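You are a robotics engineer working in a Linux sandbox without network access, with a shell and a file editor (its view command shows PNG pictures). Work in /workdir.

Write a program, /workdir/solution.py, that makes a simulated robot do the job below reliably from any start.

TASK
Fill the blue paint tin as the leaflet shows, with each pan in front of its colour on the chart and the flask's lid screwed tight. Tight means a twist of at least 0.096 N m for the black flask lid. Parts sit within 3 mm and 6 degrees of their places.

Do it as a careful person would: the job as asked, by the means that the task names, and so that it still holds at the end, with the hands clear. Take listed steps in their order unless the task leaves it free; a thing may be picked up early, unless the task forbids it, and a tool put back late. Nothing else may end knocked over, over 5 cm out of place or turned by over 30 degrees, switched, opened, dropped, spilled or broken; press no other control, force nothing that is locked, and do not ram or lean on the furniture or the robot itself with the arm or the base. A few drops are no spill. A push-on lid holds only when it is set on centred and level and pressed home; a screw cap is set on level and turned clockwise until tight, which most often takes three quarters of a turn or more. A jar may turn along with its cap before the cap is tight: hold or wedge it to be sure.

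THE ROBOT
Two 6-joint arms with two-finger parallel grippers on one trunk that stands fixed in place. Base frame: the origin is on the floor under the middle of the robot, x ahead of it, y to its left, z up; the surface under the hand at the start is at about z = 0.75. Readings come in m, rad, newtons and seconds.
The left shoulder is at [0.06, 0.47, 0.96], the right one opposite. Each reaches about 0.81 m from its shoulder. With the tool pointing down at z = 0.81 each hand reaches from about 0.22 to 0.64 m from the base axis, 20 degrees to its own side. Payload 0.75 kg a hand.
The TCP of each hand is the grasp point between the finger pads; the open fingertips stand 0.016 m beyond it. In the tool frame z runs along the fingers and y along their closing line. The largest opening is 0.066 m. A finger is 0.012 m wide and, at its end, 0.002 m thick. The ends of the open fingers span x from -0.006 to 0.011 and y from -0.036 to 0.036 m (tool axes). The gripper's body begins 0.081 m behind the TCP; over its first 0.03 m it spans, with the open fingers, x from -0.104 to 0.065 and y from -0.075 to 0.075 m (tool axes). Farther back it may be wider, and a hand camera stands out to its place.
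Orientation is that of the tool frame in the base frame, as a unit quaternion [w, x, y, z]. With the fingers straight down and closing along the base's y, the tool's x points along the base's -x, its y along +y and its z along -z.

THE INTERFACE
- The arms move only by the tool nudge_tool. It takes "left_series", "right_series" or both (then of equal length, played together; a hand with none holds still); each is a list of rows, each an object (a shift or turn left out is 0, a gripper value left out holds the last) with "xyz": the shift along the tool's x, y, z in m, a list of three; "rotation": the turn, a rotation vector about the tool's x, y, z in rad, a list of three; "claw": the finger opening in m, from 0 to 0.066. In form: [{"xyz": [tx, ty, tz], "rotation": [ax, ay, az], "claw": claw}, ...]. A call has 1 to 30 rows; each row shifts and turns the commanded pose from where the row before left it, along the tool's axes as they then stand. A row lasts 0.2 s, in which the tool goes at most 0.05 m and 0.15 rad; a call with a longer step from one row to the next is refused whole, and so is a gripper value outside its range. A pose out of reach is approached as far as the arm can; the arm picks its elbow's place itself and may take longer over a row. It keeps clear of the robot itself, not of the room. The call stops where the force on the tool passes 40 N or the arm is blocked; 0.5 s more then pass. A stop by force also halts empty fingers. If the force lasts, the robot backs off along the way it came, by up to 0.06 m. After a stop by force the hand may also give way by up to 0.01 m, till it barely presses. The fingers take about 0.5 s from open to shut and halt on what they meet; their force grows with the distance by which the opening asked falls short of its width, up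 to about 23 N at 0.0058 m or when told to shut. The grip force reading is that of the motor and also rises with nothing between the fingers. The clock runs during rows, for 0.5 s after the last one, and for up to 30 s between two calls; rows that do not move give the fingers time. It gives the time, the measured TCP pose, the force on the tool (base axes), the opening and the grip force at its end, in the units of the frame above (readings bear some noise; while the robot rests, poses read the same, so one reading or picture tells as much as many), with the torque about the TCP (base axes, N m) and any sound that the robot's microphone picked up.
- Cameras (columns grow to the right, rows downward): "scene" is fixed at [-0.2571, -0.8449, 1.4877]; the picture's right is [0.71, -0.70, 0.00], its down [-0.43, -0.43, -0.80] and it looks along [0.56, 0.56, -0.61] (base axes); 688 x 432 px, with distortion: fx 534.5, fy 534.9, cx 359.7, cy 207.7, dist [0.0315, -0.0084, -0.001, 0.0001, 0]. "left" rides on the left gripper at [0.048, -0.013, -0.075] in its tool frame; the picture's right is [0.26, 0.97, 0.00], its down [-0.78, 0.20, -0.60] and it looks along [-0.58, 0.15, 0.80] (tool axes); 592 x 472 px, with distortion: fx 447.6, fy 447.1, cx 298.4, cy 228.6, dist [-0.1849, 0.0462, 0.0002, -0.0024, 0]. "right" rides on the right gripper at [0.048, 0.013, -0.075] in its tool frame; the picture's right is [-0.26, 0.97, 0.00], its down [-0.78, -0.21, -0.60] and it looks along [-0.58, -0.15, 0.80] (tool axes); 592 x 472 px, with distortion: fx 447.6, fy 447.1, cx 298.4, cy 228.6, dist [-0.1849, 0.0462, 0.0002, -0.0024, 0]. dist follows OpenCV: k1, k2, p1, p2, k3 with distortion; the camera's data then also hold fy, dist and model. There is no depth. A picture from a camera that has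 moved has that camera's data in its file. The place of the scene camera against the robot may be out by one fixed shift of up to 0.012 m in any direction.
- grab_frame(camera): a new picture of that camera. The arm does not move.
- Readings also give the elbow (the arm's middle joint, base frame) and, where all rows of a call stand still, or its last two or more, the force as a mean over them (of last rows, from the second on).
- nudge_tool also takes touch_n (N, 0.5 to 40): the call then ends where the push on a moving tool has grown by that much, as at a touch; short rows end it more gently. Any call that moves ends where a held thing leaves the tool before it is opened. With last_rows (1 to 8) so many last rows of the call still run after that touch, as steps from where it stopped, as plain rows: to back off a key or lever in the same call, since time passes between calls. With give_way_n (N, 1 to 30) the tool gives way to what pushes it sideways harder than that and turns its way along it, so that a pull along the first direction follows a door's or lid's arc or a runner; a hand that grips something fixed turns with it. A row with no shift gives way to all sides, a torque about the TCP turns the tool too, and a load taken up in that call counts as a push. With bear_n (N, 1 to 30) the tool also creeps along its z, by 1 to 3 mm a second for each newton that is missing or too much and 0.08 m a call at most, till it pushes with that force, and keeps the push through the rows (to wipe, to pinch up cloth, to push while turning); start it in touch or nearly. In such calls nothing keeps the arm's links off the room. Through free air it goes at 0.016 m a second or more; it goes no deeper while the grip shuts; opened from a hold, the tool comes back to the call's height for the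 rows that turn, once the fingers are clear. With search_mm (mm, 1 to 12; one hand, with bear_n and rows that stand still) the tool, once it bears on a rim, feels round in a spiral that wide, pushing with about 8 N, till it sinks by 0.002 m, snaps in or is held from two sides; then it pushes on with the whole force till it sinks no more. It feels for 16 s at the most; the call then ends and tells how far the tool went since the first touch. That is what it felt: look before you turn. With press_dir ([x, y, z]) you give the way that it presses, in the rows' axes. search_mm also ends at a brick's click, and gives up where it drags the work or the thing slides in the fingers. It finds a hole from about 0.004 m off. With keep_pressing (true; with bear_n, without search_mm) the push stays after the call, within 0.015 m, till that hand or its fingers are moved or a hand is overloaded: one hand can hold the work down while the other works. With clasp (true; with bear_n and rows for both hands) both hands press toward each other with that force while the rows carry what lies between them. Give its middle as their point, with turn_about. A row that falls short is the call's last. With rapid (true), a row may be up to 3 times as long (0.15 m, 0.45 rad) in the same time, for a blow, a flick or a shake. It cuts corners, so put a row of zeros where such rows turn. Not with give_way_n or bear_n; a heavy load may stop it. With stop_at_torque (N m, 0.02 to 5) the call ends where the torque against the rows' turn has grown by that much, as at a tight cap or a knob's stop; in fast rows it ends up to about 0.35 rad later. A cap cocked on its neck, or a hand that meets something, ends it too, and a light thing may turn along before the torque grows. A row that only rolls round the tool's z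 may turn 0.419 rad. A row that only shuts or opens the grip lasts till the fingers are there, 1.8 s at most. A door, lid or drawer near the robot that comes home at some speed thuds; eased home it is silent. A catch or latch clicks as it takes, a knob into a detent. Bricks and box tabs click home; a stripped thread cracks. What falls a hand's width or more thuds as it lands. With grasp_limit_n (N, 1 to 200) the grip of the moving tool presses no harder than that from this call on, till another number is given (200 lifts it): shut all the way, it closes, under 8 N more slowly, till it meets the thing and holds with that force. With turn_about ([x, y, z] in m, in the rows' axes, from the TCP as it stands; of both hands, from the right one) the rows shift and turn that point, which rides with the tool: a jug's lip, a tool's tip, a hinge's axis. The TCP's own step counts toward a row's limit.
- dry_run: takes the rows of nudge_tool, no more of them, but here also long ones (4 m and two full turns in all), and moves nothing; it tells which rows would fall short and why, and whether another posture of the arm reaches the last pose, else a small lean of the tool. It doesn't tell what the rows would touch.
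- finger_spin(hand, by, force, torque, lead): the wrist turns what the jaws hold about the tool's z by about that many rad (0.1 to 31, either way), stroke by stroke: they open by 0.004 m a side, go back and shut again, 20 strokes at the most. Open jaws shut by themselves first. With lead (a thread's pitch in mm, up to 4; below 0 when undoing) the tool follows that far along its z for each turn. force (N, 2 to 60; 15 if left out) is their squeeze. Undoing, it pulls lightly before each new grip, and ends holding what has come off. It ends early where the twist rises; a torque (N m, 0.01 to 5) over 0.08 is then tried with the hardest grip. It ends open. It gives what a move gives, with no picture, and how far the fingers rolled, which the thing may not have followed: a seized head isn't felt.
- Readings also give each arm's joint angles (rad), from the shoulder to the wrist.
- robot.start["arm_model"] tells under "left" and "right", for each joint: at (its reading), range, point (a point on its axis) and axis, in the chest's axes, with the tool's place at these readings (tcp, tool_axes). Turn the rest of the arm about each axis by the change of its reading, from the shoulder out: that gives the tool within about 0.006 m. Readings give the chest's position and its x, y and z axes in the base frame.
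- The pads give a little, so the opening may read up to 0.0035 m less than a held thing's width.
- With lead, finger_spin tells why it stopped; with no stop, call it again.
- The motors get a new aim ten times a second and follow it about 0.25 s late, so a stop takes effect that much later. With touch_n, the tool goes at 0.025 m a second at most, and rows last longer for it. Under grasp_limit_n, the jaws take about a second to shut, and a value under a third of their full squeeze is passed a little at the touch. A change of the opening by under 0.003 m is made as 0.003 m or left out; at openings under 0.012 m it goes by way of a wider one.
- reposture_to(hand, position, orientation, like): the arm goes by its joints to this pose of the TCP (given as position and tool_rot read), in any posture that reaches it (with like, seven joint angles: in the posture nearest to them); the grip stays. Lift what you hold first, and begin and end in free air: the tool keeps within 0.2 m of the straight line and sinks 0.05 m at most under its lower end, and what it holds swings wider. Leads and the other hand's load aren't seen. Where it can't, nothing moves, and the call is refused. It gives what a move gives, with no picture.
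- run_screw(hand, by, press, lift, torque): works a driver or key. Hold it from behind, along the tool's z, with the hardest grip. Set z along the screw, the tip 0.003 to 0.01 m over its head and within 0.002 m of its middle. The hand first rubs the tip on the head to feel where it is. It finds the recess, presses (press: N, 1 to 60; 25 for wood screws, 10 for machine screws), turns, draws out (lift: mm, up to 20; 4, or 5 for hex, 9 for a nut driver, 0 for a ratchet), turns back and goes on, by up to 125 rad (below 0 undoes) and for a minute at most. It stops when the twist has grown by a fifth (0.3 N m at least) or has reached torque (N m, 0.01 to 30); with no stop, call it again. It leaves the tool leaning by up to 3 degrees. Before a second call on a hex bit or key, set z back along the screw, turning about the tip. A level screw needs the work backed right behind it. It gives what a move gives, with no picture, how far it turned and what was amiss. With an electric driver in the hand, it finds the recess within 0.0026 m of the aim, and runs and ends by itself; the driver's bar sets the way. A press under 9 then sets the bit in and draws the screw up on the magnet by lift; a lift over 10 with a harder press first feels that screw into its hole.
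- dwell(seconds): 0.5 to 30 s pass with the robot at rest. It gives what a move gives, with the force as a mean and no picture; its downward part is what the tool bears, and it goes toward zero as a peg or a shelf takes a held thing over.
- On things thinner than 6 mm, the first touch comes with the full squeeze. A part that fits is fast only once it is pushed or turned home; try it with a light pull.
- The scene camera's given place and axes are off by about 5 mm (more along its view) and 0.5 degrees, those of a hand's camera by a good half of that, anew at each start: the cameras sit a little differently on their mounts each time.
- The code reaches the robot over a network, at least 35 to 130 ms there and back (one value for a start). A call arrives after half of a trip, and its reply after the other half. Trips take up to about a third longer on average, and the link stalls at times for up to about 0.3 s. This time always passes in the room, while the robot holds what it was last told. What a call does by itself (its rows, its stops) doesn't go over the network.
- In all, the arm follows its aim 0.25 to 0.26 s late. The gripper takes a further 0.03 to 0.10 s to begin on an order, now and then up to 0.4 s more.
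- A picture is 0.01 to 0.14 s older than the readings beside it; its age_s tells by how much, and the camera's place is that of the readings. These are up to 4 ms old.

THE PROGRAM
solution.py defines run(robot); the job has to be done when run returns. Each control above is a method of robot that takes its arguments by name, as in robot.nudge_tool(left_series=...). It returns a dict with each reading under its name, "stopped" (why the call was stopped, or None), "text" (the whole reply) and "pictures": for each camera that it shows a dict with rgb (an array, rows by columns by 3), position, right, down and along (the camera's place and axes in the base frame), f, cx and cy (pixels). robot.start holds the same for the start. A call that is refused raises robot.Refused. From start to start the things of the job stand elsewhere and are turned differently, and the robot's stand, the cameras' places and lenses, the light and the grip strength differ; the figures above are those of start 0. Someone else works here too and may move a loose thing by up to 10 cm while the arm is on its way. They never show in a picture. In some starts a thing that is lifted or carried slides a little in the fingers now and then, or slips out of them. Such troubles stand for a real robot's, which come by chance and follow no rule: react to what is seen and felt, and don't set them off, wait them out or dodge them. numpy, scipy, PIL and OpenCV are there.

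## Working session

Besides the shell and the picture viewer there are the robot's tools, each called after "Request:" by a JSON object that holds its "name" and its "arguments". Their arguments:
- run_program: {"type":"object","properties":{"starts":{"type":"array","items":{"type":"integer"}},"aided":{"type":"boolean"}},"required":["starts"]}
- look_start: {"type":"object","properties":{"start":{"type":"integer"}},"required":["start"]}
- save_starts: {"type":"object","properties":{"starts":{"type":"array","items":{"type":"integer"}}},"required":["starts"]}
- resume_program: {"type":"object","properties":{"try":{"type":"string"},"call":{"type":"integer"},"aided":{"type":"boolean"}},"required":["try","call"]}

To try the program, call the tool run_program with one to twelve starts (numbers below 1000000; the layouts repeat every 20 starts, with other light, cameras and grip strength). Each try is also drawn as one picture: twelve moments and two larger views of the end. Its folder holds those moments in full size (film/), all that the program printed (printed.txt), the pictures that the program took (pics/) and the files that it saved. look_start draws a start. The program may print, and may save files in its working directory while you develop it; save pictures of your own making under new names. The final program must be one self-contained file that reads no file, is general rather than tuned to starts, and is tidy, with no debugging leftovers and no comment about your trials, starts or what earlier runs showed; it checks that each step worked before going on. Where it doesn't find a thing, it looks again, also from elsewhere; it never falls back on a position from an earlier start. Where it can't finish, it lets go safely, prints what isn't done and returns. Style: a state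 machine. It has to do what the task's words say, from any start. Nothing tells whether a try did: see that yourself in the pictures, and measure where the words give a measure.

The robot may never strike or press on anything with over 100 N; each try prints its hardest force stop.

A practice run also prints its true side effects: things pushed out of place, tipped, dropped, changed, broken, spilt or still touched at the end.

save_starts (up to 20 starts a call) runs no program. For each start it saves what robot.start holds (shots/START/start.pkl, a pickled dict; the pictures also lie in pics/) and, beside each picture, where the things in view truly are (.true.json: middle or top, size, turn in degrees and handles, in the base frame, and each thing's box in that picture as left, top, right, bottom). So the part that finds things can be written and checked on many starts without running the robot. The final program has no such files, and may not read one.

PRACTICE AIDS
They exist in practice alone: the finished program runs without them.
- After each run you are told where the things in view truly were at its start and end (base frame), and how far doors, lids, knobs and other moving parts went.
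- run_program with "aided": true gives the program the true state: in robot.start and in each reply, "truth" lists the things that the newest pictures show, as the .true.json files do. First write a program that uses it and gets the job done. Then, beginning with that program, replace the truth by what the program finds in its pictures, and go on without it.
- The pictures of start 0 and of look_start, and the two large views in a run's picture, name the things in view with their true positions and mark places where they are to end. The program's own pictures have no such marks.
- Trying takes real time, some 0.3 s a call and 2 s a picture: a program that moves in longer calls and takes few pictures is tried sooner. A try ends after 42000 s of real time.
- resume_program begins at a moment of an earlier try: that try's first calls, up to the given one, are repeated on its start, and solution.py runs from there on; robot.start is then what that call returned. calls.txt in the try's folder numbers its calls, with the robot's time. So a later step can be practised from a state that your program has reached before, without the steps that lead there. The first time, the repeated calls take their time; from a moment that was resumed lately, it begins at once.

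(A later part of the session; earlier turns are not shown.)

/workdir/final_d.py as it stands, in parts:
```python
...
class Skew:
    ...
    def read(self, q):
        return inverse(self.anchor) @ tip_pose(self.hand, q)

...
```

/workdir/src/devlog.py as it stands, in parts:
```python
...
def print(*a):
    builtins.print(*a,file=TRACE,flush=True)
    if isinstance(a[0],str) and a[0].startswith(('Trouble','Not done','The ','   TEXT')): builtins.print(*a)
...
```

View /workdir/v/s5239.png

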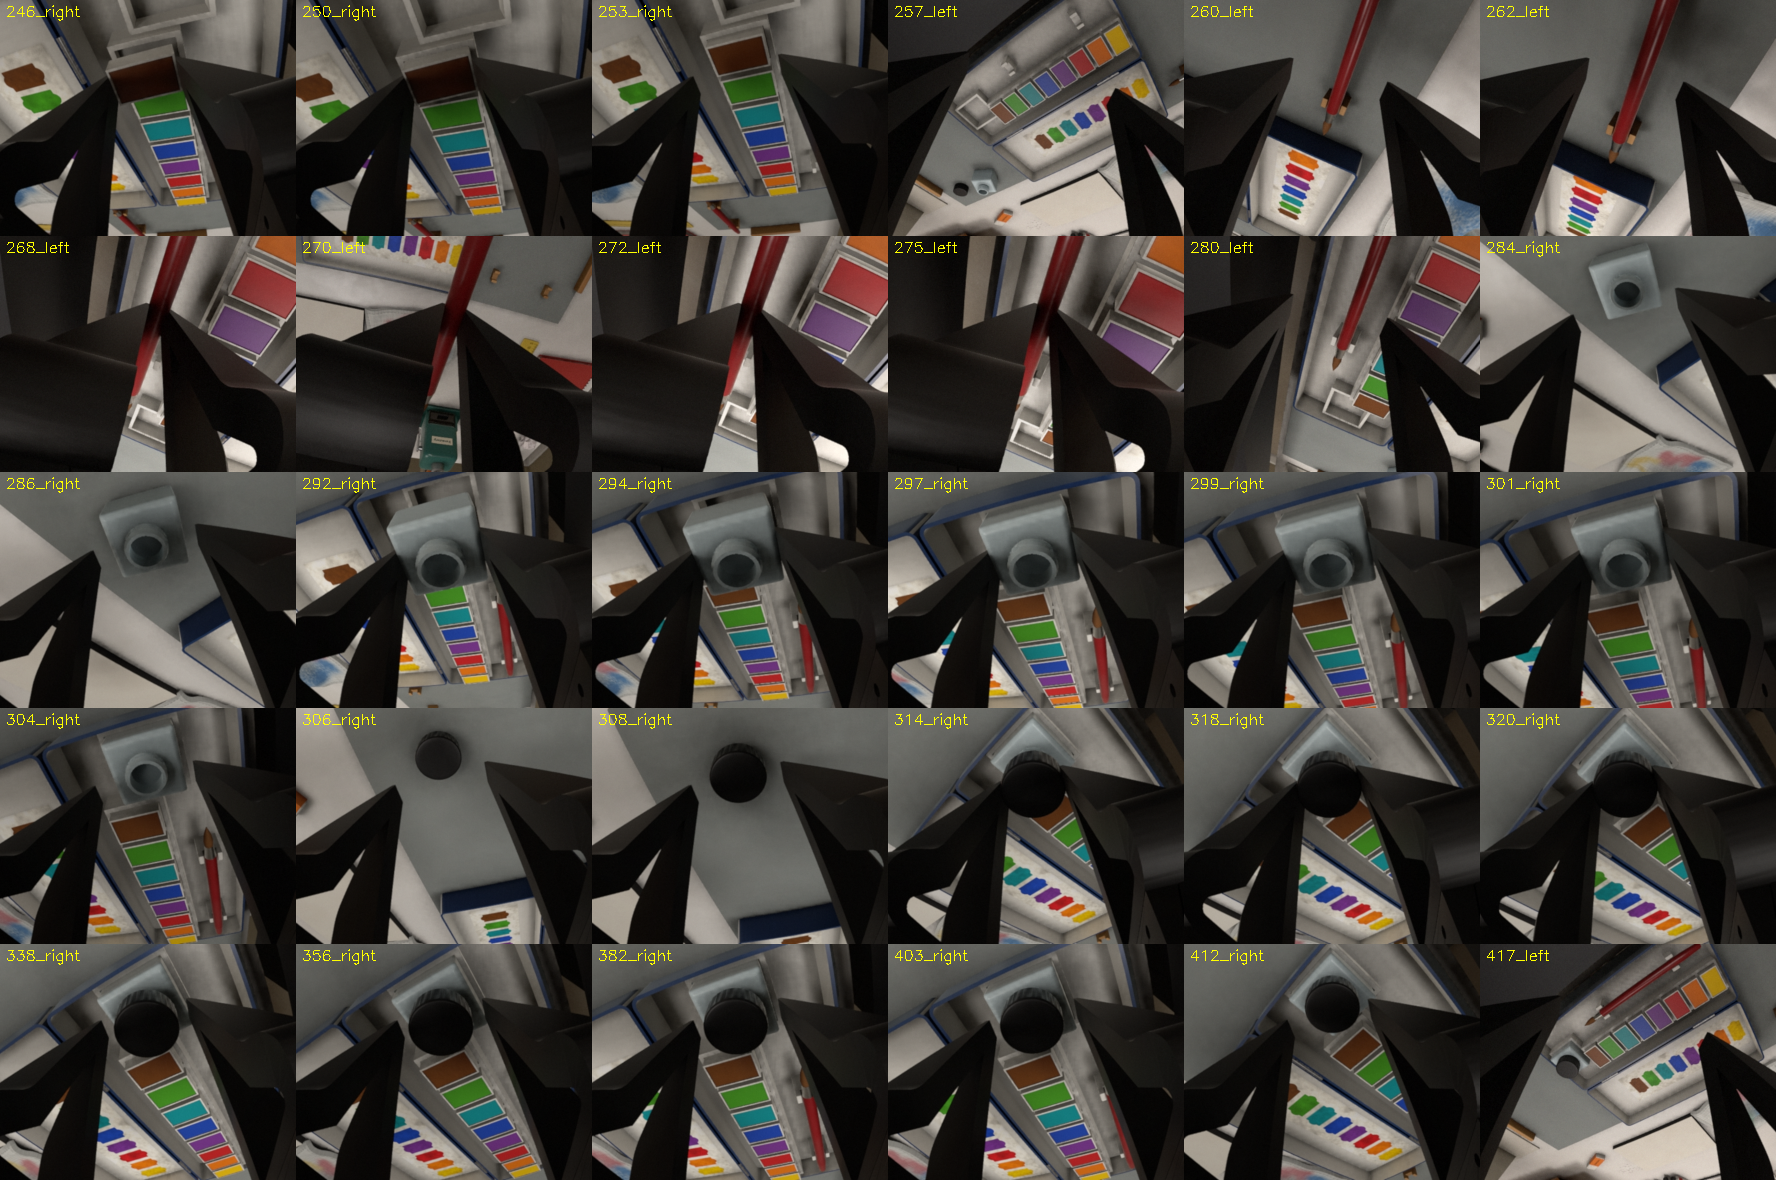

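```bash
cd /workdir && cmp solution.py final_d.py && cmp solution.py runs/058_start5239/solution.py && cmp solution.py runs/056_start83/solution.py && echo same; grep -H . runs/05[678]*/printed.txt; grep -nE "^\s*#|print\(" solution.py; grep -niE "start [0-9]|trial|debug|truth|TODO" solution.py; awk 'length>120' solution.py | wc -l
python3 - <<'E'
import ast,re
s=open('/workdir/solution.py').read();t=ast.parse(s)
names={n.name for n in ast.walk(t) if isinstance(n,(ast.FunctionDef,ast.ClassDef))}|{n.id for n in ast.walk(t) if isinstance(n,ast.Name) and n.id.isupper() and len(n.id)>1}
print('unused:',[n for n in names if len(re.findall(r'\b'+n+r'\b',s))<2])
E
```

```text
same
runs/056_start83/printed.txt:Trouble: the brush does not sit in its place
runs/056_start88/printed.txt:Trouble: the flask is not where it was
runs/056_start91/printed.txt:Trouble: the brown pan is not where it was
runs/056_start92/printed.txt:Trouble: the brush does not sit in its place
runs/058_start4592/printed.txt:Trouble: the purple pan is not where it was
runs/058_start4613/printed.txt:Trouble: the brush does not sit in its place
runs/058_start5097/printed.txt:Trouble: the teal pan is not where it was
runs/058_start5118/printed.txt:Trouble: the left hand is held back
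runs/058_start5239/printed.txt:Trouble: the blue pan is not where it was
runs/058_start5239/printed.txt:Trouble: the tin was not seen where it had been
15:# Kinematics of the arms, as their readings give them
107:# Poses, pictures, and the fitting of outlines to them
424:# Shapes, in mm. The tin's axes: x toward its open lid, the origin on the board under its middle
747:# The arms as they truly move
1080:# Finding the tin, its chart and the loose parts
1155:# Choosing hands and holds
1268:# The job
1274:# For each try: mm more from the walls at the dip, mm of slide beyond them, rad of rocking
1304:                print("Trouble:", trouble)
1310:    # Moving between the work and the waiting places
1332:    # Looking
1439:    # States
1508:        print(f"The {part.name} was not found.")
1717:                print(f"Not done: the {part.name}.")
1719:            print("Not done: the whole job.")
0
unused: []
```

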